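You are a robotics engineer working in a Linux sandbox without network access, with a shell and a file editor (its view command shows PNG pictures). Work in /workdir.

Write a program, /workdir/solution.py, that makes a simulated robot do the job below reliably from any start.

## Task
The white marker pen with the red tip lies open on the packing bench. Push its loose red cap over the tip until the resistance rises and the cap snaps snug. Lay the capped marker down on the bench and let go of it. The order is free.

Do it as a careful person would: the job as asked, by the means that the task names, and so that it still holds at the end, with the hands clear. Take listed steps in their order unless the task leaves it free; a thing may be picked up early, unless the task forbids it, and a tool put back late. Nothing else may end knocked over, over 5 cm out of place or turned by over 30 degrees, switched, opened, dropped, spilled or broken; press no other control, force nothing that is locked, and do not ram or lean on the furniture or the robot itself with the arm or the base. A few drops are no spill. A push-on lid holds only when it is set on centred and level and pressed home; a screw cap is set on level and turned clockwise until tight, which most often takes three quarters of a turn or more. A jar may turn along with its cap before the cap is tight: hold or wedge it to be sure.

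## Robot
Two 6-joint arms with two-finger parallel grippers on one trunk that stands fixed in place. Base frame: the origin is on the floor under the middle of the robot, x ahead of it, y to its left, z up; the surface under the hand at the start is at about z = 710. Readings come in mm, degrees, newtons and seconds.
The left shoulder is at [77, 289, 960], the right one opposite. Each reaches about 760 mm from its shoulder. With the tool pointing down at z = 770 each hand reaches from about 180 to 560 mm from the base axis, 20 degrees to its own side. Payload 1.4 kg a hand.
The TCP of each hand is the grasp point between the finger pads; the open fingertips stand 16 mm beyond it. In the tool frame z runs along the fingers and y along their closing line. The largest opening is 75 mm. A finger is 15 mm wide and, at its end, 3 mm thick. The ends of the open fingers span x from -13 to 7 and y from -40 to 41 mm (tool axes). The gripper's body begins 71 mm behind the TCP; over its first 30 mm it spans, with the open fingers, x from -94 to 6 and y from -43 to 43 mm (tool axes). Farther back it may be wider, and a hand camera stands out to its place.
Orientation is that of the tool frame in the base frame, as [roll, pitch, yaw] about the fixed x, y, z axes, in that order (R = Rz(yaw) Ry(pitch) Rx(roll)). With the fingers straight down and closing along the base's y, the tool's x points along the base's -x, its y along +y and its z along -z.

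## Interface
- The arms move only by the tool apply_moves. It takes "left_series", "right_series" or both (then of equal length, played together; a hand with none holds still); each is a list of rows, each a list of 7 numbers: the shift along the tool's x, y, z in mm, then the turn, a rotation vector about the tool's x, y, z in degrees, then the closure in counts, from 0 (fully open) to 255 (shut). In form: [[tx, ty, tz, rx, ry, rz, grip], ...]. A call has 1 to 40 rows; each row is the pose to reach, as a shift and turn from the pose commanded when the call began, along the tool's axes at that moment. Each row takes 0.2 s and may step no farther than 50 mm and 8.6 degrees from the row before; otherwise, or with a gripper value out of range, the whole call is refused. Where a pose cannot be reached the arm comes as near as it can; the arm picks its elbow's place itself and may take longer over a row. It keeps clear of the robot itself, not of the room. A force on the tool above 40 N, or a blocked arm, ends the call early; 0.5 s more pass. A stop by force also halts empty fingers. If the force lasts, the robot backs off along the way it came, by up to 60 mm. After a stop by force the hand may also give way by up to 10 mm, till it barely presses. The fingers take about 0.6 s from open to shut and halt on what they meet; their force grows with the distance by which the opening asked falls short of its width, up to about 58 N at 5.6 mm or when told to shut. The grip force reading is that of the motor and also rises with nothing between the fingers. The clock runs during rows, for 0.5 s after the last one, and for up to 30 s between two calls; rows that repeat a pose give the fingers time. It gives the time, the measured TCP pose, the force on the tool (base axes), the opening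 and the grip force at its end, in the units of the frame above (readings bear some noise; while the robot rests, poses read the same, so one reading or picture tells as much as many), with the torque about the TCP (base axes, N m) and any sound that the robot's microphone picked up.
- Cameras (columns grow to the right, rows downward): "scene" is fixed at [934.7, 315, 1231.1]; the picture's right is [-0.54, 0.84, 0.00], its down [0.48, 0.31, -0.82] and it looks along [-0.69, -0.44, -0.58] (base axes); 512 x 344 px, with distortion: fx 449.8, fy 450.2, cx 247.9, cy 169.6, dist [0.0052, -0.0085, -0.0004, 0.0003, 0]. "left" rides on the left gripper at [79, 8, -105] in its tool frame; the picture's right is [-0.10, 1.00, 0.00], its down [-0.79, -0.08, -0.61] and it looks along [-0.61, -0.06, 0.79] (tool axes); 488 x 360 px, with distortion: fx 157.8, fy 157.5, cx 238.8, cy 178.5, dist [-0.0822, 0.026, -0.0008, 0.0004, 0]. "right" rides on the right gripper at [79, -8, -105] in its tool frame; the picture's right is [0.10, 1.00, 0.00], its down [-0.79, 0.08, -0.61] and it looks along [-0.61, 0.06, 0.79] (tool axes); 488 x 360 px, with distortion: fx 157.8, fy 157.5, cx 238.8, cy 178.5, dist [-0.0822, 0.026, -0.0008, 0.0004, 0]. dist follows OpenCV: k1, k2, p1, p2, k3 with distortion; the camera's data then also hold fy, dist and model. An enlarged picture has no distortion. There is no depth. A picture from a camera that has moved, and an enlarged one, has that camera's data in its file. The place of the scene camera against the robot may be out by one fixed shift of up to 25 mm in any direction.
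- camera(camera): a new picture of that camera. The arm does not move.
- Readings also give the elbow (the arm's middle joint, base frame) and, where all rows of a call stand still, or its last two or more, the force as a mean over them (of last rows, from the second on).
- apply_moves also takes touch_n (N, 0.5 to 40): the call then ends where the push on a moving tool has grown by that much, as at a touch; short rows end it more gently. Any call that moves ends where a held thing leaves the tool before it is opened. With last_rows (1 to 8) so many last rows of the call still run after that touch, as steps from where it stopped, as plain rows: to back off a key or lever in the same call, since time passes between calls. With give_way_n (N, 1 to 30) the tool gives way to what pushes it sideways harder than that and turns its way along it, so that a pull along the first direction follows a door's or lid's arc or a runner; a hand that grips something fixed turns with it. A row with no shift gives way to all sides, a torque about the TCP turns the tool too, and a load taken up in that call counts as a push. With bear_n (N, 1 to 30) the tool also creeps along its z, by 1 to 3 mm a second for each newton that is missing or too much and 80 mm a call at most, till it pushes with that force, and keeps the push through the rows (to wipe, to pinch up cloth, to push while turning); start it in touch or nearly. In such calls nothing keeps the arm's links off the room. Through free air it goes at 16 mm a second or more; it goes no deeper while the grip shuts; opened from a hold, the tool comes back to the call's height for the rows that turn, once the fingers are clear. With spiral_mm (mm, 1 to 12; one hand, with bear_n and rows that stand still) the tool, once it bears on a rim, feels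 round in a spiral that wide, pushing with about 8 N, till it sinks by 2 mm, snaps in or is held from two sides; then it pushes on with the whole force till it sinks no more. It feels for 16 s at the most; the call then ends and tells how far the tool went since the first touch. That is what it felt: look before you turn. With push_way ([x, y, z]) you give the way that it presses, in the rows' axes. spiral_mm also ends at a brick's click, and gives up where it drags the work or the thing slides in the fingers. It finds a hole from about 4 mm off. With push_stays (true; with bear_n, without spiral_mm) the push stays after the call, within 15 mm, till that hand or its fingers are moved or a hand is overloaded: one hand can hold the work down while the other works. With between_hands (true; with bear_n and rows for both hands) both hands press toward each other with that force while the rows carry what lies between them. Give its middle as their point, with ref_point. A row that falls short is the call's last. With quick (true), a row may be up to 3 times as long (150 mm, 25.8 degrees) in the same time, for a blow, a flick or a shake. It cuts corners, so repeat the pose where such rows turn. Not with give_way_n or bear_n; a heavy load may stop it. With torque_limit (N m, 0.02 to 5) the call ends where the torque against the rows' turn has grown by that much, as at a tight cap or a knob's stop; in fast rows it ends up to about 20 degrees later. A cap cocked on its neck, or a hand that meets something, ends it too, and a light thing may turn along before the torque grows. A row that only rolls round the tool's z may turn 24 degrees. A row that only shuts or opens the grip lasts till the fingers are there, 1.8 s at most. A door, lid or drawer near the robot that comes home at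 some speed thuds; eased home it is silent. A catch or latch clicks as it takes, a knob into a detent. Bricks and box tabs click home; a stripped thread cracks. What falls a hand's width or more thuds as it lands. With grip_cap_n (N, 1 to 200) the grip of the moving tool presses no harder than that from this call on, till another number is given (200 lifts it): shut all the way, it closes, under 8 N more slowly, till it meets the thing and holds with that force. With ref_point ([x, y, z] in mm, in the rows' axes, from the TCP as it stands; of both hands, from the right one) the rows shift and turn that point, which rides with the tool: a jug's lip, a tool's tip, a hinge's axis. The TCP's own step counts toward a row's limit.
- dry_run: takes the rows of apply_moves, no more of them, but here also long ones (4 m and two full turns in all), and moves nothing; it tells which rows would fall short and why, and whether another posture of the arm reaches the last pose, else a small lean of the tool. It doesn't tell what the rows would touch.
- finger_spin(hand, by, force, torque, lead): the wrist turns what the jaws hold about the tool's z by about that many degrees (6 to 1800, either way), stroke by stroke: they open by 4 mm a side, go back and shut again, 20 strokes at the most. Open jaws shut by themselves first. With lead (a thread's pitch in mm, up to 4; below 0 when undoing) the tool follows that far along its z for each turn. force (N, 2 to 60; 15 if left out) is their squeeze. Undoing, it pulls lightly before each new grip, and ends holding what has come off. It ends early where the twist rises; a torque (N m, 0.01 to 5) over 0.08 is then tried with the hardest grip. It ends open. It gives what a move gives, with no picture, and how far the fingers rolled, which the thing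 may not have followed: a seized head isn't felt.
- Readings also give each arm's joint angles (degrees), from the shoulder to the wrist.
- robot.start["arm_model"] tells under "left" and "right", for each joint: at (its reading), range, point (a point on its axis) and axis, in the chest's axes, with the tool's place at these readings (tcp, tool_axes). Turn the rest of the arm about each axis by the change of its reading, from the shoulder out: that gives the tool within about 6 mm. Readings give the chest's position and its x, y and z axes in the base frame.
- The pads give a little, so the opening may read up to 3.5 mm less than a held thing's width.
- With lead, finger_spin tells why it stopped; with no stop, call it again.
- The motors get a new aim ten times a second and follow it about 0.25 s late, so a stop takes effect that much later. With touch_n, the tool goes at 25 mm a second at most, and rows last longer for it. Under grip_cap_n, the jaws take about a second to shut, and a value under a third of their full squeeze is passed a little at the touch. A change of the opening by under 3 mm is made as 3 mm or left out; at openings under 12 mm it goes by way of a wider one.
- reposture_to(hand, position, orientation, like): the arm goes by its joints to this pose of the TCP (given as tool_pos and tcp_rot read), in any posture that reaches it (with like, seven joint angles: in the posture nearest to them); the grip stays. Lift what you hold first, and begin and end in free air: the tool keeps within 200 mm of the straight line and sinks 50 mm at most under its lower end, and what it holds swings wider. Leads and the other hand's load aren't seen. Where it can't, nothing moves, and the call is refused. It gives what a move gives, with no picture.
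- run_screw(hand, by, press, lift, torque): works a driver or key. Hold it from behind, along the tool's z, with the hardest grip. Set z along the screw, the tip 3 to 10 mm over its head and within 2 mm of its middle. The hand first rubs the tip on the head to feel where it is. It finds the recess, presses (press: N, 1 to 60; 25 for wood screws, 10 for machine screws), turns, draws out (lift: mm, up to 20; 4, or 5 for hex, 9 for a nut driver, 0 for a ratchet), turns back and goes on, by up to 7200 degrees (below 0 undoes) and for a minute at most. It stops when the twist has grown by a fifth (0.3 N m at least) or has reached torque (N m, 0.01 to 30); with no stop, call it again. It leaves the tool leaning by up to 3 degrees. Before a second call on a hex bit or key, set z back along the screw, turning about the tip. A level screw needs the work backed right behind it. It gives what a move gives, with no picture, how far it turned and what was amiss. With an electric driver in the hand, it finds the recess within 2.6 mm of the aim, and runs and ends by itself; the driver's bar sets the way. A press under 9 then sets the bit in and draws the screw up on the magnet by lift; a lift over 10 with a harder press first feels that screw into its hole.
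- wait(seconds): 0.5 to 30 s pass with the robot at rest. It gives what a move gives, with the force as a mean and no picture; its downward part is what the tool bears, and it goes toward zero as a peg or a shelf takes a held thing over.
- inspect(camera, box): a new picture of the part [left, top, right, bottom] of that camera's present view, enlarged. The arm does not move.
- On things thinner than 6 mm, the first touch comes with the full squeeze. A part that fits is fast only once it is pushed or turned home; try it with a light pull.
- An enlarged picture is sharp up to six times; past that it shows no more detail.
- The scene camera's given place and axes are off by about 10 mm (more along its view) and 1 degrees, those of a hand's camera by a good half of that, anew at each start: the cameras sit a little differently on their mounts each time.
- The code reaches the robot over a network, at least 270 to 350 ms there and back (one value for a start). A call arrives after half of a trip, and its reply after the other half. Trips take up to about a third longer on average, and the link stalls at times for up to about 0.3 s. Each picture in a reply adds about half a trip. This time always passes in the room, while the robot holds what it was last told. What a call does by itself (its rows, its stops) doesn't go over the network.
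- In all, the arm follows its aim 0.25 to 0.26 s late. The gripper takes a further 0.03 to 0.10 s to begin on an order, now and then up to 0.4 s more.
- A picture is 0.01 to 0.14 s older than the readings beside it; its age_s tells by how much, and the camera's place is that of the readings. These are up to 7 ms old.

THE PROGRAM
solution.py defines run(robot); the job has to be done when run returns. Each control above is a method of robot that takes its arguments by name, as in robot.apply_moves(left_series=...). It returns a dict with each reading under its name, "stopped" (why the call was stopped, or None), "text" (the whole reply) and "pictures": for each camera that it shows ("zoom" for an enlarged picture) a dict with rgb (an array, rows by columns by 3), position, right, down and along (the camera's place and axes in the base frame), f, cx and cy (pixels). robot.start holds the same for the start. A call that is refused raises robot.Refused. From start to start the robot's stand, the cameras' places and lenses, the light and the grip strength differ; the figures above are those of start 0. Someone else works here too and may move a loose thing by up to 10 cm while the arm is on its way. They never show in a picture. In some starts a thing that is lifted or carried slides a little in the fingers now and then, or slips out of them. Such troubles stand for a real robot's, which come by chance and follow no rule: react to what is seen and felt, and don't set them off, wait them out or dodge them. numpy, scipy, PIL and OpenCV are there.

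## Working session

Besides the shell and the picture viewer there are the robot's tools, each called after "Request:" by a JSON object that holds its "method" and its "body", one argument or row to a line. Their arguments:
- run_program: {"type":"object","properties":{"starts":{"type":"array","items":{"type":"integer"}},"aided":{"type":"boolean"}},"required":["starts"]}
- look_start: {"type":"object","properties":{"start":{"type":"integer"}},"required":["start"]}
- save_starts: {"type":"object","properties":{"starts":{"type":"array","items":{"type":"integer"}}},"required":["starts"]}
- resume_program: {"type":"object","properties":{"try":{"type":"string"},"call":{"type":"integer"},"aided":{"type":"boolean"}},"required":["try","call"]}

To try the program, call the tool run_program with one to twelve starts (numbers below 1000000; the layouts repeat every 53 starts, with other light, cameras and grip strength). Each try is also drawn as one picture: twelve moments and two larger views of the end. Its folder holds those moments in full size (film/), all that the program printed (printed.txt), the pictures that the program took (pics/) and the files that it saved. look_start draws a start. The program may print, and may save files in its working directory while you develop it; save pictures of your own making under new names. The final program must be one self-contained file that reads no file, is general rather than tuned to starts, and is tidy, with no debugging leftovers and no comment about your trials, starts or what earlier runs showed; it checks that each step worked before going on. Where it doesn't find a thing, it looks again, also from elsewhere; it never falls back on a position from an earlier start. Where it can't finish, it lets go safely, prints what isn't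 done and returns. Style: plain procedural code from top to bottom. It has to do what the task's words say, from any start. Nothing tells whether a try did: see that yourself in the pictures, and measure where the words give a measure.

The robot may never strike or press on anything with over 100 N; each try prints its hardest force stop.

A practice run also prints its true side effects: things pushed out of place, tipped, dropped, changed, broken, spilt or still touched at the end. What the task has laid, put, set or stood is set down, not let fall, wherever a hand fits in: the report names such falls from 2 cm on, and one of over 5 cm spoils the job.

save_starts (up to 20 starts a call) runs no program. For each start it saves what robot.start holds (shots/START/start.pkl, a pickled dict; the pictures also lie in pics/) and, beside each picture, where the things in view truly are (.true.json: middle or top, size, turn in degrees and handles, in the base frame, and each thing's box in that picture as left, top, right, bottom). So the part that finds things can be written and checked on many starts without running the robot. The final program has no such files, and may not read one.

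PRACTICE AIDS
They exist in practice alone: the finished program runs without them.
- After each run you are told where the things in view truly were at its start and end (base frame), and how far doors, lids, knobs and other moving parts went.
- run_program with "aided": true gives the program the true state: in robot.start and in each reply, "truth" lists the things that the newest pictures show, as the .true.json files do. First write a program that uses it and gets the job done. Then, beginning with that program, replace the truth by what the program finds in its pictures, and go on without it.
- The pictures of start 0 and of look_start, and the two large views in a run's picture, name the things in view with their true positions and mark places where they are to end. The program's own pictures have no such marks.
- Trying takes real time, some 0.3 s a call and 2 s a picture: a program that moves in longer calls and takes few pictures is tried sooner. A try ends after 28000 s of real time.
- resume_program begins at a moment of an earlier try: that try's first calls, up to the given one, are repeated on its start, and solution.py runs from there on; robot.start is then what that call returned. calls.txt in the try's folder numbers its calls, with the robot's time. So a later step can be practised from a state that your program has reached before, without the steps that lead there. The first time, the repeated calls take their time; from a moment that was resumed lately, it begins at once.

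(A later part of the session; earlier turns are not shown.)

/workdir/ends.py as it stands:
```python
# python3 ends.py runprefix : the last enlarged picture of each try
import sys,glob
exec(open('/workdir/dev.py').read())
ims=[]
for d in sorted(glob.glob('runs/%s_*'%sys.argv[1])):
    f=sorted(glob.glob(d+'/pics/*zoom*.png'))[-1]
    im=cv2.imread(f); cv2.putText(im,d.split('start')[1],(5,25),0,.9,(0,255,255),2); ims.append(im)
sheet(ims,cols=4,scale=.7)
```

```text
truly, at the start (base frame, mm): marker pen middle [601.0, -10.0, 719.0], turned 180.0 degrees; packing bench top [840.0, -105.0, 710.0], turned 180.0 degrees; marker cap middle [440.0, 29.0, 733.0], turned 180.0 degrees; paper strip middle [383.0, -315.0, 711.0], its own corners [[388.0, -296.0, 710.0], [373.0, -333.0, 710.0], [378.0, -335.0, 710.0], [393.0, -298.0, 710.0]], 100% lying open; small carton middle [403.0, -424.0, 755.0], turned -180.0 degrees; fragile label middle [265.0, -401.0, 713.0], turned -169.0 degrees; sheet end middle [309.0, -422.0, 712.0], turned to 0.0 degrees (shut -120.0, open 120.0); sheet end middle [306.0, -432.0, 712.0], turned to 0.0 degrees (shut -120.0, open 120.0); fragile label middle [175.0, -419.0, 713.0], turned -169.0 degrees; label sheet middle [226.0, -439.0, 712.0], turned -169.0 degrees; label sheet middle [221.0, -438.0, 712.0], turned -176.0 degrees; small carton middle [522.0, -420.0, 755.0], turned 179.0 degrees; fragile label middle [268.0, -464.0, 712.0], turned -176.0 degrees; sheet end middle [309.0, -472.0, 711.0], turned to 0.0 degrees (shut -120.0, open 120.0); sheet end middle [319.0, -476.0, 710.0], turned to -0.0 degrees (shut -120.0, open 120.0); label sheet middle [224.0, -469.0, 711.0], turned -2.0 degrees
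truly, at the end (base frame, mm): marker pen middle [595.0, -14.0, 719.0], turned 15.0 degrees; packing bench top [840.0, -105.0, 710.0], turned 180.0 degrees; fragile label middle [265.0, -401.0, 713.0], turned -169.0 degrees; paper strip middle [383.0, -315.0, 711.0], its own corners [[388.0, -296.0, 710.0], [373.0, -333.0, 710.0], [378.0, -335.0, 710.0], [393.0, -298.0, 710.0]], 100% lying open; small carton middle [403.0, -424.0, 755.0], turned -180.0 degrees; sheet end middle [309.0, -422.0, 712.0], turned to 0.0 degrees (shut -120.0, open 120.0); sheet end middle [306.0, -432.0, 712.0], turned to 0.0 degrees (shut -120.0, open 120.0); label sheet middle [226.0, -439.0, 712.0], turned -169.0 degrees; label sheet middle [221.0, -438.0, 712.0], turned -176.0 degrees; fragile label middle [175.0, -419.0, 713.0], turned -169.0 degrees; fragile label middle [268.0, -464.0, 712.0], turned -176.0 degrees; sheet end middle [309.0, -472.0, 711.0], turned to 0.0 degrees (shut -120.0, open 120.0); label sheet middle [224.0, -469.0, 711.0], turned -2.0 degrees; label sheet middle [234.0, -474.0, 710.0], turned -1.0 degrees; sheet end middle [319.0, -476.0, 710.0], turned to -0.0 degrees (shut -120.0, open 120.0); sheet end middle [136.0, -444.0, 712.0], turned to 0.0 degrees (shut -120.0, open 120.0)
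truly, parts that move: sheet end turns from -120 (shut) to 120 (open) degrees: 0 at the start, 0 to 0 on the way, 0 at the end; sheet end turns from -120 (shut) to 120 (open) degrees: 0 at the start, 0 to 0 on the way, 0 at the end; sheet end turns from -120 (shut) to 120 (open) degrees: 0 at the start, 0 to 0 on the way, 0 at the end; sheet end turns from -120 (shut) to 120 (open) degrees: -0 at the start, -0 to -0 on the way, -0 at the end; sheet end turns from -120 (shut) to 120 (open) degrees: 0 at the start, 0 to 0 on the way, 0 at the end; sheet end turns from -120 (shut) to 120 (open) degrees: 0 at the start, 0 to 0 on the way, 0 at the end; packing carton right flap turns from -90 (shut) to 60 (open) degrees: 5 at the start, 5 to 5 on the way, 5 at the end; packing carton front flap turns from -90 (shut) to 60 (open) degrees: 6 at the start, 6 to 6 on the way, 6 at the end
Done: the marker is capped and lies on the bench.

start 14032: the program ran to its end; ended at 151 s after 65 calls; force stops 0; side effects: none; picture: runs/018_start14032/film.png
truly, at the start (base frame, mm): marker pen middle [601.0, -10.0, 719.0], turned 180.0 degrees; packing bench top [840.0, -105.0, 710.0], turned 180.0 degrees; marker cap middle [440.0, 29.0, 733.0], turned 180.0 degrees; paper strip middle [383.0, -315.0, 711.0], its own corners [[388.0, -296.0, 710.0], [373.0, -333.0, 710.0], [378.0, -335.0, 710.0], [393.0, -298.0, 710.0]], 100% lying open; small carton middle [403.0, -424.0, 755.0], turned -180.0 degrees; fragile label middle [265.0, -401.0, 713.0], turned -169.0 degrees; small carton middle [522.0, -420.0, 755.0], turned 179.0 degrees; sheet end middle [309.0, -422.0, 712.0], turned to 0.0 degrees (shut -120.0, open 120.0); sheet end middle [306.0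, -432.0, 712.0], turned to 0.0 degrees (shut -120.0, open 120.0); label sheet middle [226.0, -439.0, 712.0], turned -169.0 degrees; label sheet middle [221.0, -438.0, 712.0], turned -176.0 degrees; sheet end middle [309.0, -472.0, 711.0], turned to 0.0 degrees (shut -120.0, open 120.0); sheet end middle [319.0, -476.0, 710.0], turned to -0.0 degrees (shut -120.0, open 120.0); fragile label middle [268.0, -464.0, 712.0], turned -176.0 degrees; fragile label middle [175.0, -419.0, 713.0], turned -169.0 degrees; small carton middle [634.0, -421.0, 755.0], turned 179.0 degrees
truly, at the end (base frame, mm): marker pen middle [604.0, -12.0, 719.0], turned -171.0 degrees; packing bench top [840.0, -105.0, 710.0], turned 180.0 degrees; fragile label middle [265.0, -401.0, 713.0], turned -169.0 degrees; paper strip middle [383.0, -315.0, 711.0], its own corners [[388.0, -296.0, 710.0], [373.0, -333.0, 710.0], [378.0, -335.0, 710.0], [393.0, -298.0, 710.0]], 100% lying open; sheet end middle [309.0, -422.0, 712.0], turned to 0.0 degrees (shut -120.0, open 120.0); small carton middle [403.0, -424.0, 755.0], turned -180.0 degrees; sheet end middle [306.0, -432.0, 712.0], turned to 0.0 degrees (shut -120.0, open 120.0); label sheet middle [226.0, -439.0, 712.0], turned -169.0 degrees; label sheet middle [221.0, -438.0, 712.0], turned -176.0 degrees; fragile label middle [175.0, -419.0, 713.0], turned -169.0 degrees; fragile label middle [268.0, -464.0, 712.0], turned -176.0 degrees; sheet end middle [309.0, -472.0, 711.0], turned to 0.0 degrees (shut -120.0, open 120.0); label sheet middle [224.0, -469.0, 711.0], turned -2.0 degrees; label sheet middle [234.0, -474.0, 710.0], turned -1.0 degrees; sheet end middle [319.0, -476.0, 710.0], turned to -0.0 degrees (shut -120.0, open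 120.0); sheet end middle [136.0, -444.0, 712.0], turned to 0.0 degrees (shut -120.0, open 120.0)
truly, parts that move: sheet end turns from -120 (shut) to 120 (open) degrees: 0 at the start, 0 to 0 on the way, 0 at the end; sheet end turns from -120 (shut) to 120 (open) degrees: 0 at the start, 0 to 0 on the way, 0 at the end; sheet end turns from -120 (shut) to 120 (open) degrees: 0 at the start, 0 to 0 on the way, 0 at the end; sheet end turns from -120 (shut) to 120 (open) degrees: -0 at the start, -0 to -0 on the way, -0 at the end; sheet end turns from -120 (shut) to 120 (open) degrees: 0 at the start, 0 to 0 on the way, 0 at the end; packing carton right flap turns from -90 (shut) to 60 (open) degrees: 5 at the start, 5 to 5 on the way, 5 at the end; sheet end turns from -120 (shut) to 120 (open) degrees: 0 at the start, 0 to 0 on the way, 0 at the end; packing carton front flap turns from -90 (shut) to 60 (open) degrees: 6 at the start, 6 to 6 on the way, 6 at the end
Done: the marker is capped and lies on the bench.

start 27785: the program ran to its end; ended at 154 s after 66 calls; force stops 0; side effects: none; picture: runs/018_start27785/film.png
truly, at the start (base frame, mm): marker pen middle [601.0, 40.0, 719.0], turned 180.0 degrees; packing bench top [840.0, -55.0, 710.0], turned 180.0 degrees; marker cap middle [440.0, 79.0, 733.0], turned 180.0 degrees; paper strip middle [383.0, -265.0, 711.0], its own corners [[388.0, -246.0, 710.0], [373.0, -283.0, 710.0], [378.0, -285.0, 710.0], [393.0, -248.0, 710.0]], 100% lying open; small carton middle [403.0, -374.0, 755.0], turned -180.0 degrees; fragile label middle [265.0, -351.0, 713.0], turned -169.0 degrees; sheet end middle [309.0, -372.0, 712.0], turned to 0.0 degrees (shut -120.0, open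 120.0); sheet end middle [306.0, -382.0, 712.0], turned to 0.0 degrees (shut -120.0, open 120.0); small carton middle [522.0, -370.0, 755.0], turned 179.0 degrees; fragile label middle [175.0, -369.0, 713.0], turned -169.0 degrees; label sheet middle [226.0, -389.0, 712.0], turned -169.0 degrees; label sheet middle [221.0, -388.0, 712.0], turned -176.0 degrees; fragile label middle [268.0, -414.0, 712.0], turned -176.0 degrees; sheet end middle [309.0, -422.0, 711.0], turned to 0.0 degrees (shut -120.0, open 120.0); sheet end middle [319.0, -426.0, 710.0], turned to -0.0 degrees (shut -120.0, open 120.0); label sheet middle [224.0, -419.0, 711.0], turned -2.0 degrees
truly, at the end (base frame, mm): marker pen middle [599.0, 41.0, 719.0], turned -166.0 degrees; packing bench top [840.0, -55.0, 710.0], turned 180.0 degrees; fragile label middle [265.0, -351.0, 713.0], turned -169.0 degrees; small carton middle [403.0, -374.0, 755.0], turned -180.0 degrees; sheet end middle [309.0, -372.0, 712.0], turned to 0.0 degrees (shut -120.0, open 120.0); sheet end middle [306.0, -382.0, 712.0], turned to 0.0 degrees (shut -120.0, open 120.0); paper strip middle [383.0, -265.0, 711.0], its own corners [[388.0, -246.0, 710.0], [373.0, -283.0, 710.0], [378.0, -285.0, 710.0], [393.0, -248.0, 710.0]], 100% lying open; label sheet middle [226.0, -389.0, 712.0], turned -169.0 degrees; label sheet middle [221.0, -388.0, 712.0], turned -176.0 degrees; fragile label middle [268.0, -414.0, 712.0], turned -176.0 degrees; fragile label middle [175.0, -369.0, 713.0], turned -169.0 degrees; sheet end middle [309.0, -422.0, 711.0], turned to 0.0 degrees (shut -120.0, open 120.0); label sheet middle [224.0, -419.0, 711.0], turned -2.0 degrees; sheet end middle [319.0, -426.0, 710.0], turned to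 -0.0 degrees (shut -120.0, open 120.0); label sheet middle [234.0, -424.0, 710.0], turned -1.0 degrees; fragile label middle [268.0, -450.0, 711.0], turned -2.0 degrees
truly, parts that move: sheet end turns from -120 (shut) to 120 (open) degrees: 0 at the start, 0 to 0 on the way, 0 at the end; sheet end turns from -120 (shut) to 120 (open) degrees: 0 at the start, 0 to 0 on the way, 0 at the end; sheet end turns from -120 (shut) to 120 (open) degrees: 0 at the start, 0 to 0 on the way, 0 at the end; sheet end turns from -120 (shut) to 120 (open) degrees: -0 at the start, -0 to -0 on the way, -0 at the end; sheet end turns from -120 (shut) to 120 (open) degrees: 0 at the start, 0 to 0 on the way, 0 at the end; packing carton right flap turns from -90 (shut) to 60 (open) degrees: 5 at the start, 5 to 5 on the way, 5 at the end; sheet end turns from -120 (shut) to 120 (open) degrees: 0 at the start, 0 to 0 on the way, 0 at the end; sheet end turns from -120 (shut) to 120 (open) degrees: 0 at the start, 0 to 0 on the way, 0 at the end
Done: the marker is capped and lies on the bench.

start 40318: the program ran to its end; ended at 155 s after 65 calls; force stops 0; side effects: none; picture: runs/018_start40318/film.png
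truly, at the start (base frame, mm): marker pen middle [601.0, -10.0, 719.0], turned 180.0 degrees; packing bench top [840.0, -105.0, 710.0], turned 180.0 degrees; marker cap middle [440.0, 29.0, 733.0], turned 180.0 degrees; paper strip middle [383.0, -315.0, 711.0], its own corners [[388.0, -296.0, 710.0], [373.0, -333.0, 710.0], [378.0, -335.0, 710.0], [393.0, -298.0, 710.0]], 100% lying open; small carton middle [403.0, -424.0, 755.0], turned -180.0 degrees; fragile label middle [265.0, -401.0, 713.0], turned -169.0 degrees; sheet end middle [309.0, -422.0, 712.0], turned to 0.0 degrees (shut -120.0, open 120.0); sheet end middle [306.0, -432.0, 712.0], turned to 0.0 degrees (shut -120.0, open 120.0); small carton middle [522.0, -420.0, 755.0], turned 179.0 degrees; label sheet middle [226.0, -439.0, 712.0], turned -169.0 degrees; label sheet middle [221.0, -438.0, 712.0], turned -176.0 degrees; fragile label middle [175.0, -419.0, 713.0], turned -169.0 degrees; fragile label middle [268.0, -464.0, 712.0], turned -176.0 degrees; sheet end middle [309.0, -472.0, 711.0], turned to 0.0 degrees (shut -120.0, open 120.0); sheet end middle [319.0, -476.0, 710.0], turned to -0.0 degrees (shut -120.0, open 120.0); label sheet middle [224.0, -469.0, 711.0], turned -2.0 degrees
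truly, at the end (base frame, mm): marker pen middle [600.0, -10.0, 719.0], turned -171.0 degrees; packing bench top [840.0, -105.0, 710.0], turned 180.0 degrees; paper strip middle [383.0, -315.0, 711.0], its own corners [[388.0, -296.0, 710.0], [373.0, -333.0, 710.0], [378.0, -335.0, 710.0], [393.0, -298.0, 710.0]], 100% lying open; fragile label middle [265.0, -401.0, 713.0], turned -169.0 degrees; small carton middle [403.0, -424.0, 755.0], turned -180.0 degrees; sheet end middle [309.0, -422.0, 712.0], turned to 0.0 degrees (shut -120.0, open 120.0); sheet end middle [306.0, -432.0, 712.0], turned to 0.0 degrees (shut -120.0, open 120.0); label sheet middle [226.0, -439.0, 712.0], turned -169.0 degrees; label sheet middle [221.0, -438.0, 712.0], turned -176.0 degrees; fragile label middle [175.0, -419.0, 713.0], turned -169.0 degrees; fragile label middle [268.0, -464.0, 712.0], turned -176.0 degrees; sheet end middle [309.0, -472.0, 711.0], turned to 0.0 degrees (shut -120.0, open 120.0); label sheet middle [224.0, -469.0, 711.0], turned -2.0 degrees; label sheet middle [234.0, -474.0, 710.0], turned -1.0 degrees; sheet end middle [319.0, -476.0, 710.0], turned to -0.0 degrees (shut -120.0, open 120.0); sheet end middle [136.0, -444.0, 712.0], turned to 0.0 degrees (shut -120.0, open 120.0)
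truly, parts that move: sheet end turns from -120 (shut) to 120 (open) degrees: 0 at the start, 0 to 0 on the way, 0 at the end; sheet end turns from -120 (shut) to 120 (open) degrees: 0 at the start, 0 to 0 on the way, 0 at the end; sheet end turns from -120 (shut) to 120 (open) degrees: 0 at the start, 0 to 0 on the way, 0 at the end; sheet end turns from -120 (shut) to 120 (open) degrees: -0 at the start, -0 to -0 on the way, -0 at the end; sheet end turns from -120 (shut) to 120 (open) degrees: 0 at the start, 0 to 0 on the way, 0 at the end; sheet end turns from -120 (shut) to 120 (open) degrees: 0 at the start, 0 to 0 on the way, 0 at the end; packing carton right flap turns from -90 (shut) to 60 (open) degrees: 5 at the start, 5 to 5 on the way, 5 at the end; packing carton front flap turns from -90 (shut) to 60 (open) degrees: 6 at the start, 6 to 6 on the way, 6 at the end
Done: the marker is capped and lies on the bench.

start 63449: the program ran to its end; ended at 153 s after 67 calls; force stops 0; side effects: none; picture: runs/018_start63449/film.png
truly, at the start (base frame, mm): marker pen middle [601.0, -10.0, 719.0], turned 180.0 degrees; packing bench top [840.0, -105.0, 710.0], turned 180.0 degrees; marker cap middle [440.0, 29.0, 733.0], turned 180.0 degrees; paper strip middle [383.0, -315.0, 711.0], its own corners [[388.0, -296.0, 710.0], [373.0, -333.0, 710.0], [378.0, -335.0, 710.0], [393.0, -298.0, 710.0]], 100% lying open; small carton middle [403.0, -424.0, 755.0], turned -180.0 degrees; fragile label middle [265.0, -401.0, 713.0], turned -169.0 degrees; sheet end middle [309.0, -422.0, 712.0], turned to 0.0 degrees (shut -120.0, open 120.0); small carton middle [522.0, -420.0, 755.0], turned 179.0 degrees; sheet end middle [306.0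, -432.0, 712.0], turned to 0.0 degrees (shut -120.0, open 120.0); label sheet middle [226.0, -439.0, 712.0], turned -169.0 degrees; label sheet middle [221.0, -438.0, 712.0], turned -176.0 degrees; sheet end middle [309.0, -472.0, 711.0], turned to 0.0 degrees (shut -120.0, open 120.0); fragile label middle [268.0, -464.0, 712.0], turned -176.0 degrees; fragile label middle [175.0, -419.0, 713.0], turned -169.0 degrees; sheet end middle [319.0, -476.0, 710.0], turned to -0.0 degrees (shut -120.0, open 120.0); label sheet middle [224.0, -469.0, 711.0], turned -2.0 degrees
truly, at the end (base frame, mm): marker pen middle [591.0, -11.0, 719.0], turned 15.0 degrees; packing bench top [840.0, -105.0, 710.0], turned 180.0 degrees; paper strip middle [383.0, -315.0, 711.0], its own corners [[388.0, -296.0, 710.0], [373.0, -333.0, 710.0], [378.0, -335.0, 710.0], [393.0, -298.0, 710.0]], 100% lying open; fragile label middle [265.0, -401.0, 713.0], turned -169.0 degrees; small carton middle [403.0, -424.0, 755.0], turned -180.0 degrees; sheet end middle [309.0, -422.0, 712.0], turned to 0.0 degrees (shut -120.0, open 120.0); sheet end middle [306.0, -432.0, 712.0], turned to 0.0 degrees (shut -120.0, open 120.0); label sheet middle [226.0, -439.0, 712.0], turned -169.0 degrees; label sheet middle [221.0, -438.0, 712.0], turned -176.0 degrees; fragile label middle [175.0, -419.0, 713.0], turned -169.0 degrees; fragile label middle [268.0, -464.0, 712.0], turned -176.0 degrees; sheet end middle [309.0, -472.0, 711.0], turned to 0.0 degrees (shut -120.0, open 120.0); label sheet middle [224.0, -469.0, 711.0], turned -2.0 degrees; sheet end middle [319.0, -476.0, 710.0], turned to -0.0 degrees (shut -120.0, open 120.0); label sheet middle [234.0, -474.0, 710.0], turned -1.0 degrees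; fragile label middle [268.0, -500.0, 711.0], turned -2.0 degrees
truly, parts that move: sheet end turns from -120 (shut) to 120 (open) degrees: 0 at the start, 0 to 0 on the way, 0 at the end; sheet end turns from -120 (shut) to 120 (open) degrees: 0 at the start, 0 to 0 on the way, 0 at the end; sheet end turns from -120 (shut) to 120 (open) degrees: 0 at the start, 0 to 0 on the way, 0 at the end; sheet end turns from -120 (shut) to 120 (open) degrees: -0 at the start, -0 to -0 on the way, -0 at the end; sheet end turns from -120 (shut) to 120 (open) degrees: 0 at the start, 0 to 0 on the way, 0 at the end; sheet end turns from -120 (shut) to 120 (open) degrees: 0 at the start, 0 to 0 on the way, 0 at the end; packing carton right flap turns from -90 (shut) to 60 (open) degrees: 5 at the start, 5 to 5 on the way, 5 at the end; sheet end turns from -120 (shut) to 120 (open) degrees: 0 at the start, 0 to 0 on the way, 0 at the end
Done: the marker is capped and lies on the bench.

start 118260: the program ran to its end; ended at 150 s after 66 calls; force stops 0; side effects: none; picture: runs/018_start118260/film.png
truly, at the start (base frame, mm): marker pen middle [601.0, -10.0, 719.0], turned 180.0 degrees; packing bench top [840.0, -105.0, 710.0], turned 180.0 degrees; marker cap middle [440.0, 29.0, 733.0], turned 180.0 degrees; paper strip middle [383.0, -315.0, 711.0], its own corners [[388.0, -296.0, 710.0], [373.0, -333.0, 710.0], [378.0, -335.0, 710.0], [393.0, -298.0, 710.0]], 100% lying open; small carton middle [403.0, -424.0, 755.0], turned -180.0 degrees; fragile label middle [265.0, -401.0, 713.0], turned -169.0 degrees; sheet end middle [309.0, -422.0, 712.0], turned to 0.0 degrees (shut -120.0, open 120.0); small carton middle [522.0, -420.0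, 755.0], turned 179.0 degrees; sheet end middle [306.0, -432.0, 712.0], turned to 0.0 degrees (shut -120.0, open 120.0); label sheet middle [226.0, -439.0, 712.0], turned -169.0 degrees; label sheet middle [221.0, -438.0, 712.0], turned -176.0 degrees; sheet end middle [309.0, -472.0, 711.0], turned to 0.0 degrees (shut -120.0, open 120.0); fragile label middle [175.0, -419.0, 713.0], turned -169.0 degrees; fragile label middle [268.0, -464.0, 712.0], turned -176.0 degrees; sheet end middle [319.0, -476.0, 710.0], turned to -0.0 degrees (shut -120.0, open 120.0); small carton middle [634.0, -421.0, 755.0], turned 179.0 degrees
truly, at the end (base frame, mm): marker pen middle [603.0, -8.0, 719.0], turned -170.0 degrees; packing bench top [840.0, -105.0, 710.0], turned 180.0 degrees; paper strip middle [383.0, -315.0, 711.0], its own corners [[388.0, -296.0, 710.0], [373.0, -333.0, 710.0], [378.0, -335.0, 710.0], [393.0, -298.0, 710.0]], 100% lying open; fragile label middle [265.0, -401.0, 713.0], turned -169.0 degrees; small carton middle [403.0, -424.0, 755.0], turned -180.0 degrees; sheet end middle [309.0, -422.0, 712.0], turned to 0.0 degrees (shut -120.0, open 120.0); sheet end middle [306.0, -432.0, 712.0], turned to 0.0 degrees (shut -120.0, open 120.0); label sheet middle [226.0, -439.0, 712.0], turned -169.0 degrees; label sheet middle [221.0, -438.0, 712.0], turned -176.0 degrees; fragile label middle [175.0, -419.0, 713.0], turned -169.0 degrees; fragile label middle [268.0, -464.0, 712.0], turned -176.0 degrees; sheet end middle [309.0, -472.0, 711.0], turned to 0.0 degrees (shut -120.0, open 120.0); label sheet middle [224.0, -469.0, 711.0], turned -2.0 degrees; sheet end middle [319.0, -476.0, 710.0], turned to -0.0 degrees (shut -120.0, open 120.0);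 label sheet middle [234.0, -474.0, 710.0], turned -1.0 degrees; fragile label middle [268.0, -500.0, 711.0], turned -2.0 degrees
truly, parts that move: sheet end turns from -120 (shut) to 120 (open) degrees: 0 at the start, 0 to 0 on the way, 0 at the end; sheet end turns from -120 (shut) to 120 (open) degrees: 0 at the start, 0 to 0 on the way, 0 at the end; sheet end turns from -120 (shut) to 120 (open) degrees: 0 at the start, 0 to 0 on the way, 0 at the end; sheet end turns from -120 (shut) to 120 (open) degrees: -0 at the start, -0 to -0 on the way, -0 at the end; sheet end turns from -120 (shut) to 120 (open) degrees: 0 at the start, 0 to 0 on the way, 0 at the end; sheet end turns from -120 (shut) to 120 (open) degrees: 0 at the start, 0 to 0 on the way, 0 at the end; packing carton right flap turns from -90 (shut) to 60 (open) degrees: 5 at the start, 5 to 5 on the way, 5 at the end; packing carton front flap turns from -90 (shut) to 60 (open) degrees: 6 at the start, 6 to 6 on the way, 6 at the end
Done: the marker is capped and lies on the bench.

start 350971: the program ran to its end; ended at 153 s after 70 calls; force stops 0; side effects: none; picture: runs/018_start350971/film.png
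truly, at the start (base frame, mm): marker pen middle [601.0, -10.0, 719.0], turned 180.0 degrees; packing bench top [840.0, -105.0, 710.0], turned 180.0 degrees; marker cap middle [440.0, 29.0, 733.0], turned 180.0 degrees; paper strip middle [383.0, -315.0, 711.0], its own corners [[388.0, -296.0, 710.0], [373.0, -333.0, 710.0], [378.0, -335.0, 710.0], [393.0, -298.0, 710.0]], 100% lying open; small carton middle [403.0, -424.0, 755.0], turned -180.0 degrees; fragile label middle [265.0, -401.0, 713.0], turned -169.0 degrees; sheet end middle [309.0, -422.0, 712.0], turned to 0.0 degrees (shut -120.0, open 120.0); sheet end middle [306.0, -432.0, 712.0], turned to 0.0 degrees (shut -120.0, open 120.0); small carton middle [522.0, -420.0, 755.0], turned 179.0 degrees; label sheet middle [226.0, -439.0, 712.0], turned -169.0 degrees; label sheet middle [221.0, -438.0, 712.0], turned -176.0 degrees; fragile label middle [175.0, -419.0, 713.0], turned -169.0 degrees; fragile label middle [268.0, -464.0, 712.0], turned -176.0 degrees; sheet end middle [309.0, -472.0, 711.0], turned to 0.0 degrees (shut -120.0, open 120.0); sheet end middle [319.0, -476.0, 710.0], turned to -0.0 degrees (shut -120.0, open 120.0); label sheet middle [224.0, -469.0, 711.0], turned -2.0 degrees
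truly, at the end (base frame, mm): marker pen middle [608.0, -9.0, 719.0], turned -164.0 degrees; packing bench top [840.0, -105.0, 710.0], turned 180.0 degrees; paper strip middle [383.0, -315.0, 711.0], its own corners [[388.0, -296.0, 710.0], [373.0, -333.0, 710.0], [378.0, -335.0, 710.0], [393.0, -298.0, 710.0]], 100% lying open; fragile label middle [265.0, -401.0, 713.0], turned -169.0 degrees; small carton middle [403.0, -424.0, 755.0], turned -180.0 degrees; sheet end middle [309.0, -422.0, 712.0], turned to 0.0 degrees (shut -120.0, open 120.0); sheet end middle [306.0, -432.0, 712.0], turned to 0.0 degrees (shut -120.0, open 120.0); label sheet middle [226.0, -439.0, 712.0], turned -169.0 degrees; label sheet middle [221.0, -438.0, 712.0], turned -176.0 degrees; fragile label middle [175.0, -419.0, 713.0], turned -169.0 degrees; fragile label middle [268.0, -464.0, 712.0], turned -176.0 degrees; sheet end middle [309.0, -472.0, 711.0], turned to 0.0 degrees (shut -120.0, open 120.0); label sheet middle [224.0, -469.0, 711.0], turned -2.0 degrees; label sheet middle [234.0, -474.0, 710.0], turned -1.0 degrees; sheet end middle [319.0, -476.0, 710.0], turned to -0.0 degrees (shut -120.0, open 120.0); sheet end middle [136.0, -444.0, 712.0], turned to 0.0 degrees (shut -120.0, open 120.0)
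truly, parts that move: sheet end turns from -120 (shut) to 120 (open) degrees: 0 at the start, 0 to 0 on the way, 0 at the end; sheet end turns from -120 (shut) to 120 (open) degrees: 0 at the start, 0 to 0 on the way, 0 at the end; sheet end turns from -120 (shut) to 120 (open) degrees: 0 at the start, 0 to 0 on the way, 0 at the end; sheet end turns from -120 (shut) to 120 (open) degrees: -0 at the start, -0 to -0 on the way, -0 at the end; sheet end turns from -120 (shut) to 120 (open) degrees: 0 at the start, 0 to 0 on the way, 0 at the end; sheet end turns from -120 (shut) to 120 (open) degrees: 0 at the start, 0 to 0 on the way, 0 at the end; packing carton right flap turns from -90 (shut) to 60 (open) degrees: 5 at the start, 5 to 5 on the way, 5 at the end; packing carton front flap turns from -90 (shut) to 60 (open) degrees: 6 at the start, 6 to 6 on the way, 6 at the end
Done: the marker is capped and lies on the bench.

start 612394: the program ran to its end; ended at 153 s after 67 calls; force stops 0; side effects: none; picture: runs/018_start612394/film.png
truly, at the start (base frame, mm): marker pen middle [601.0, -9.0, 719.0], turned -180.0 degrees; packing bench top [840.0, -105.0, 710.0], turned -180.0 degrees; marker cap middle [440.0, 29.0, 733.0], turned 180.0 degrees; paper strip middle [383.0, -315.0, 711.0], its own corners [[388.0, -295.0, 710.0], [373.0, -332.0, 710.0], [378.0, -335.0, 710.0], [393.0, -298.0, 710.0]], 100% lying open; fragile label middle [265.0, -401.0, 713.0], turned -169.0 degrees; small carton middle [403.0, -424.0, 755.0], turned -180.0 degrees; sheet end middle [309.0, -422.0, 712.0], turned to 0.0 degrees (shut -120.0, open 120.0); fragile label middle [176.0, -419.0, 713.0], turned -169.0 degrees
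truly, at the end (base frame, mm): marker pen middle [602.0, -10.0, 719.0], turned -166.0 degrees; packing bench top [840.0, -105.0, 710.0], turned -180.0 degrees; paper strip middle [383.0, -315.0, 711.0], its own corners [[388.0, -295.0, 710.0], [373.0, -332.0, 710.0], [378.0, -335.0, 710.0], [393.0, -298.0, 710.0]], 100% lying open; fragile label middle [265.0, -401.0, 713.0], turned -169.0 degrees; small carton middle [403.0, -424.0, 755.0], turned -180.0 degrees; sheet end middle [309.0, -422.0, 712.0], turned to 0.0 degrees (shut -120.0, open 120.0); sheet end middle [306.0, -432.0, 712.0], turned to 0.0 degrees (shut -120.0, open 120.0); label sheet middle [226.0, -439.0, 712.0], turned -169.0 degrees; label sheet middle [221.0, -438.0, 712.0], turned -176.0 degrees; fragile label middle [176.0, -419.0, 713.0], turned -169.0 degrees; fragile label middle [268.0, -464.0, 712.0], turned -176.0 degrees; sheet end middle [309.0, -472.0, 711.0], turned to 0.0 degrees (shut -120.0, open 120.0); label sheet middle [224.0, -469.0, 711.0], turned -2.0 degrees; sheet end middle [319.0, -475.0, 710.0], turned to -0.0 degrees (shut -120.0, open 120.0); label sheet middle [234.0, -474.0, 710.0], turned -1.0 degrees; fragile label middle [268.0, -500.0, 711.0], turned -2.0 degrees
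truly, parts that move: sheet end turns from -120 (shut) to 120 (open) degrees: 0 at the start, 0 to 0 on the way, 0 at the end; sheet end turns from -120 (shut) to 120 (open) degrees: 0 at the start, 0 to 0 on the way, 0 at the end; sheet end turns from -120 (shut) to 120 (open) degrees: 0 at the start, 0 to 0 on the way, 0 at the end; sheet end turns from -120 (shut) to 120 (open) degrees: -0 at the start, -0 to -0 on the way, -0 at the end; sheet end turns from -120 (shut) to 120 (open) degrees: 0 at the start, 0 to 0 on the way, 0 at the end; sheet end turns from -120 (shut) to 120 (open) degrees: 0 at the start, 0 to 0 on the way, 0 at the end; packing carton right flap turns from -90 (shut) to 60 (open) degrees: 5 at the start, 5 to 5 on the way, 5 at the end; packing carton front flap turns from -90 (shut) to 60 (open) degrees: 6 at the start, 6 to 6 on the way, 6 at the end
Done: the marker is capped and lies on the bench.

start 905127: the program ran to its end; ended at 151 s after 66 calls; force stops 0; side effects: none; picture: runs/018_start905127/film.png
truly, at the start (base frame, mm): marker pen middle [601.0, -9.0, 719.0], turned -180.0 degrees; marker cap middle [440.0, 29.0, 733.0], turned 180.0 degrees; paper strip middle [383.0, -315.0, 711.0], its own corners [[388.0, -295.0, 710.0], [373.0, -332.0, 710.0], [378.0, -335.0, 710.0], [393.0, -298.0, 710.0]], 100% lying open; fragile label middle [265.0, -401.0, 713.0], turned -169.0 degrees; small carton middle [403.0, -424.0, 755.0], turned -180.0 degrees; sheet end middle [309.0, -422.0, 712.0], turned to 0.0 degrees (shut -120.0, open 120.0); fragile label middle [176.0, -419.0, 713.0], turned -169.0 degrees
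truly, at the end (base frame, mm): marker pen middle [602.0, -9.0, 719.0], turned -167.0 degrees; packing bench top [840.0, -105.0, 710.0], turned -180.0 degrees; paper strip middle [383.0, -315.0, 711.0], its own corners [[388.0, -295.0, 710.0], [373.0, -332.0, 710.0], [378.0, -335.0, 710.0], [393.0, -298.0, 710.0]], 100% lying open; fragile label middle [265.0, -401.0, 713.0], turned -169.0 degrees; small carton middle [403.0, -424.0, 755.0], turned -180.0 degrees; sheet end middle [309.0, -422.0, 712.0], turned to 0.0 degrees (shut -120.0, open 120.0); sheet end middle [306.0, -432.0, 712.0], turned to 0.0 degrees (shut -120.0, open 120.0); label sheet middle [226.0, -439.0, 712.0], turned -169.0 degrees; label sheet middle [221.0, -438.0, 712.0], turned -176.0 degrees; fragile label middle [176.0, -419.0, 713.0], turned -169.0 degrees; fragile label middle [268.0, -464.0, 712.0], turned -176.0 degrees; sheet end middle [309.0, -472.0, 711.0], turned to 0.0 degrees (shut -120.0, open 120.0); label sheet middle [224.0, -469.0, 711.0], turned -2.0 degrees; sheet end middle [319.0, -475.0, 710.0], turned to -0.0 degrees (shut -120.0, open 120.0); label sheet middle [234.0, -474.0, 710.0], turned -1.0 degrees; sheet end middle [136.0, -444.0, 712.0], turned to 0.0 degrees (shut -120.0, open 120.0)
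truly, parts that move: sheet end turns from -120 (shut) to 120 (open) degrees: 0 at the start, 0 to 0 on the way, 0 at the end; sheet end turns from -120 (shut) to 120 (open) degrees: 0 at the start, 0 to 0 on the way, 0 at the end; sheet end turns from -120 (shut) to 120 (open) degrees: 0 at the start, 0 to 0 on the way, 0 at the end; sheet end turns from -120 (shut) to 120 (open) degrees: -0 at the start, -0 to -0 on the way, -0 at the end; sheet end turns from -120 (shut) to 120 (open) degrees: 0 at the start, 0 to 0 on the way, 0 at the end; sheet end turns from -120 (shut) to 120 (open) degrees: 0 at the start, 0 to 0 on the way, 0 at the end; packing carton right flap turns from -90 (shut) to 60 (open) degrees: 5 at the start, 5 to 5 on the way, 5 at the end; sheet end turns from -120 (shut) to 120 (open) degrees: 0 at the start, 0 to 0 on the way, 0 at the end
Done: the marker is capped and lies on the bench.
```

```bash
cd /workdir && python3 ends.py 018; grep -il -E "thud|stopped|blocked|refused" runs/018_*/calls.txt runs/018_*/printed.txt; head -5 runs/018_start350971/calls.txt | cut -c1-200; for d in runs/018_*; do cmp -s $d/solution.py solution.py || echo differs $d; done
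```

```text
1 0.2 s inspect
2 0.9 s inspect
3 4.0 s apply_moves
4 4.4 s inspect
5 7.6 s apply_moves
```

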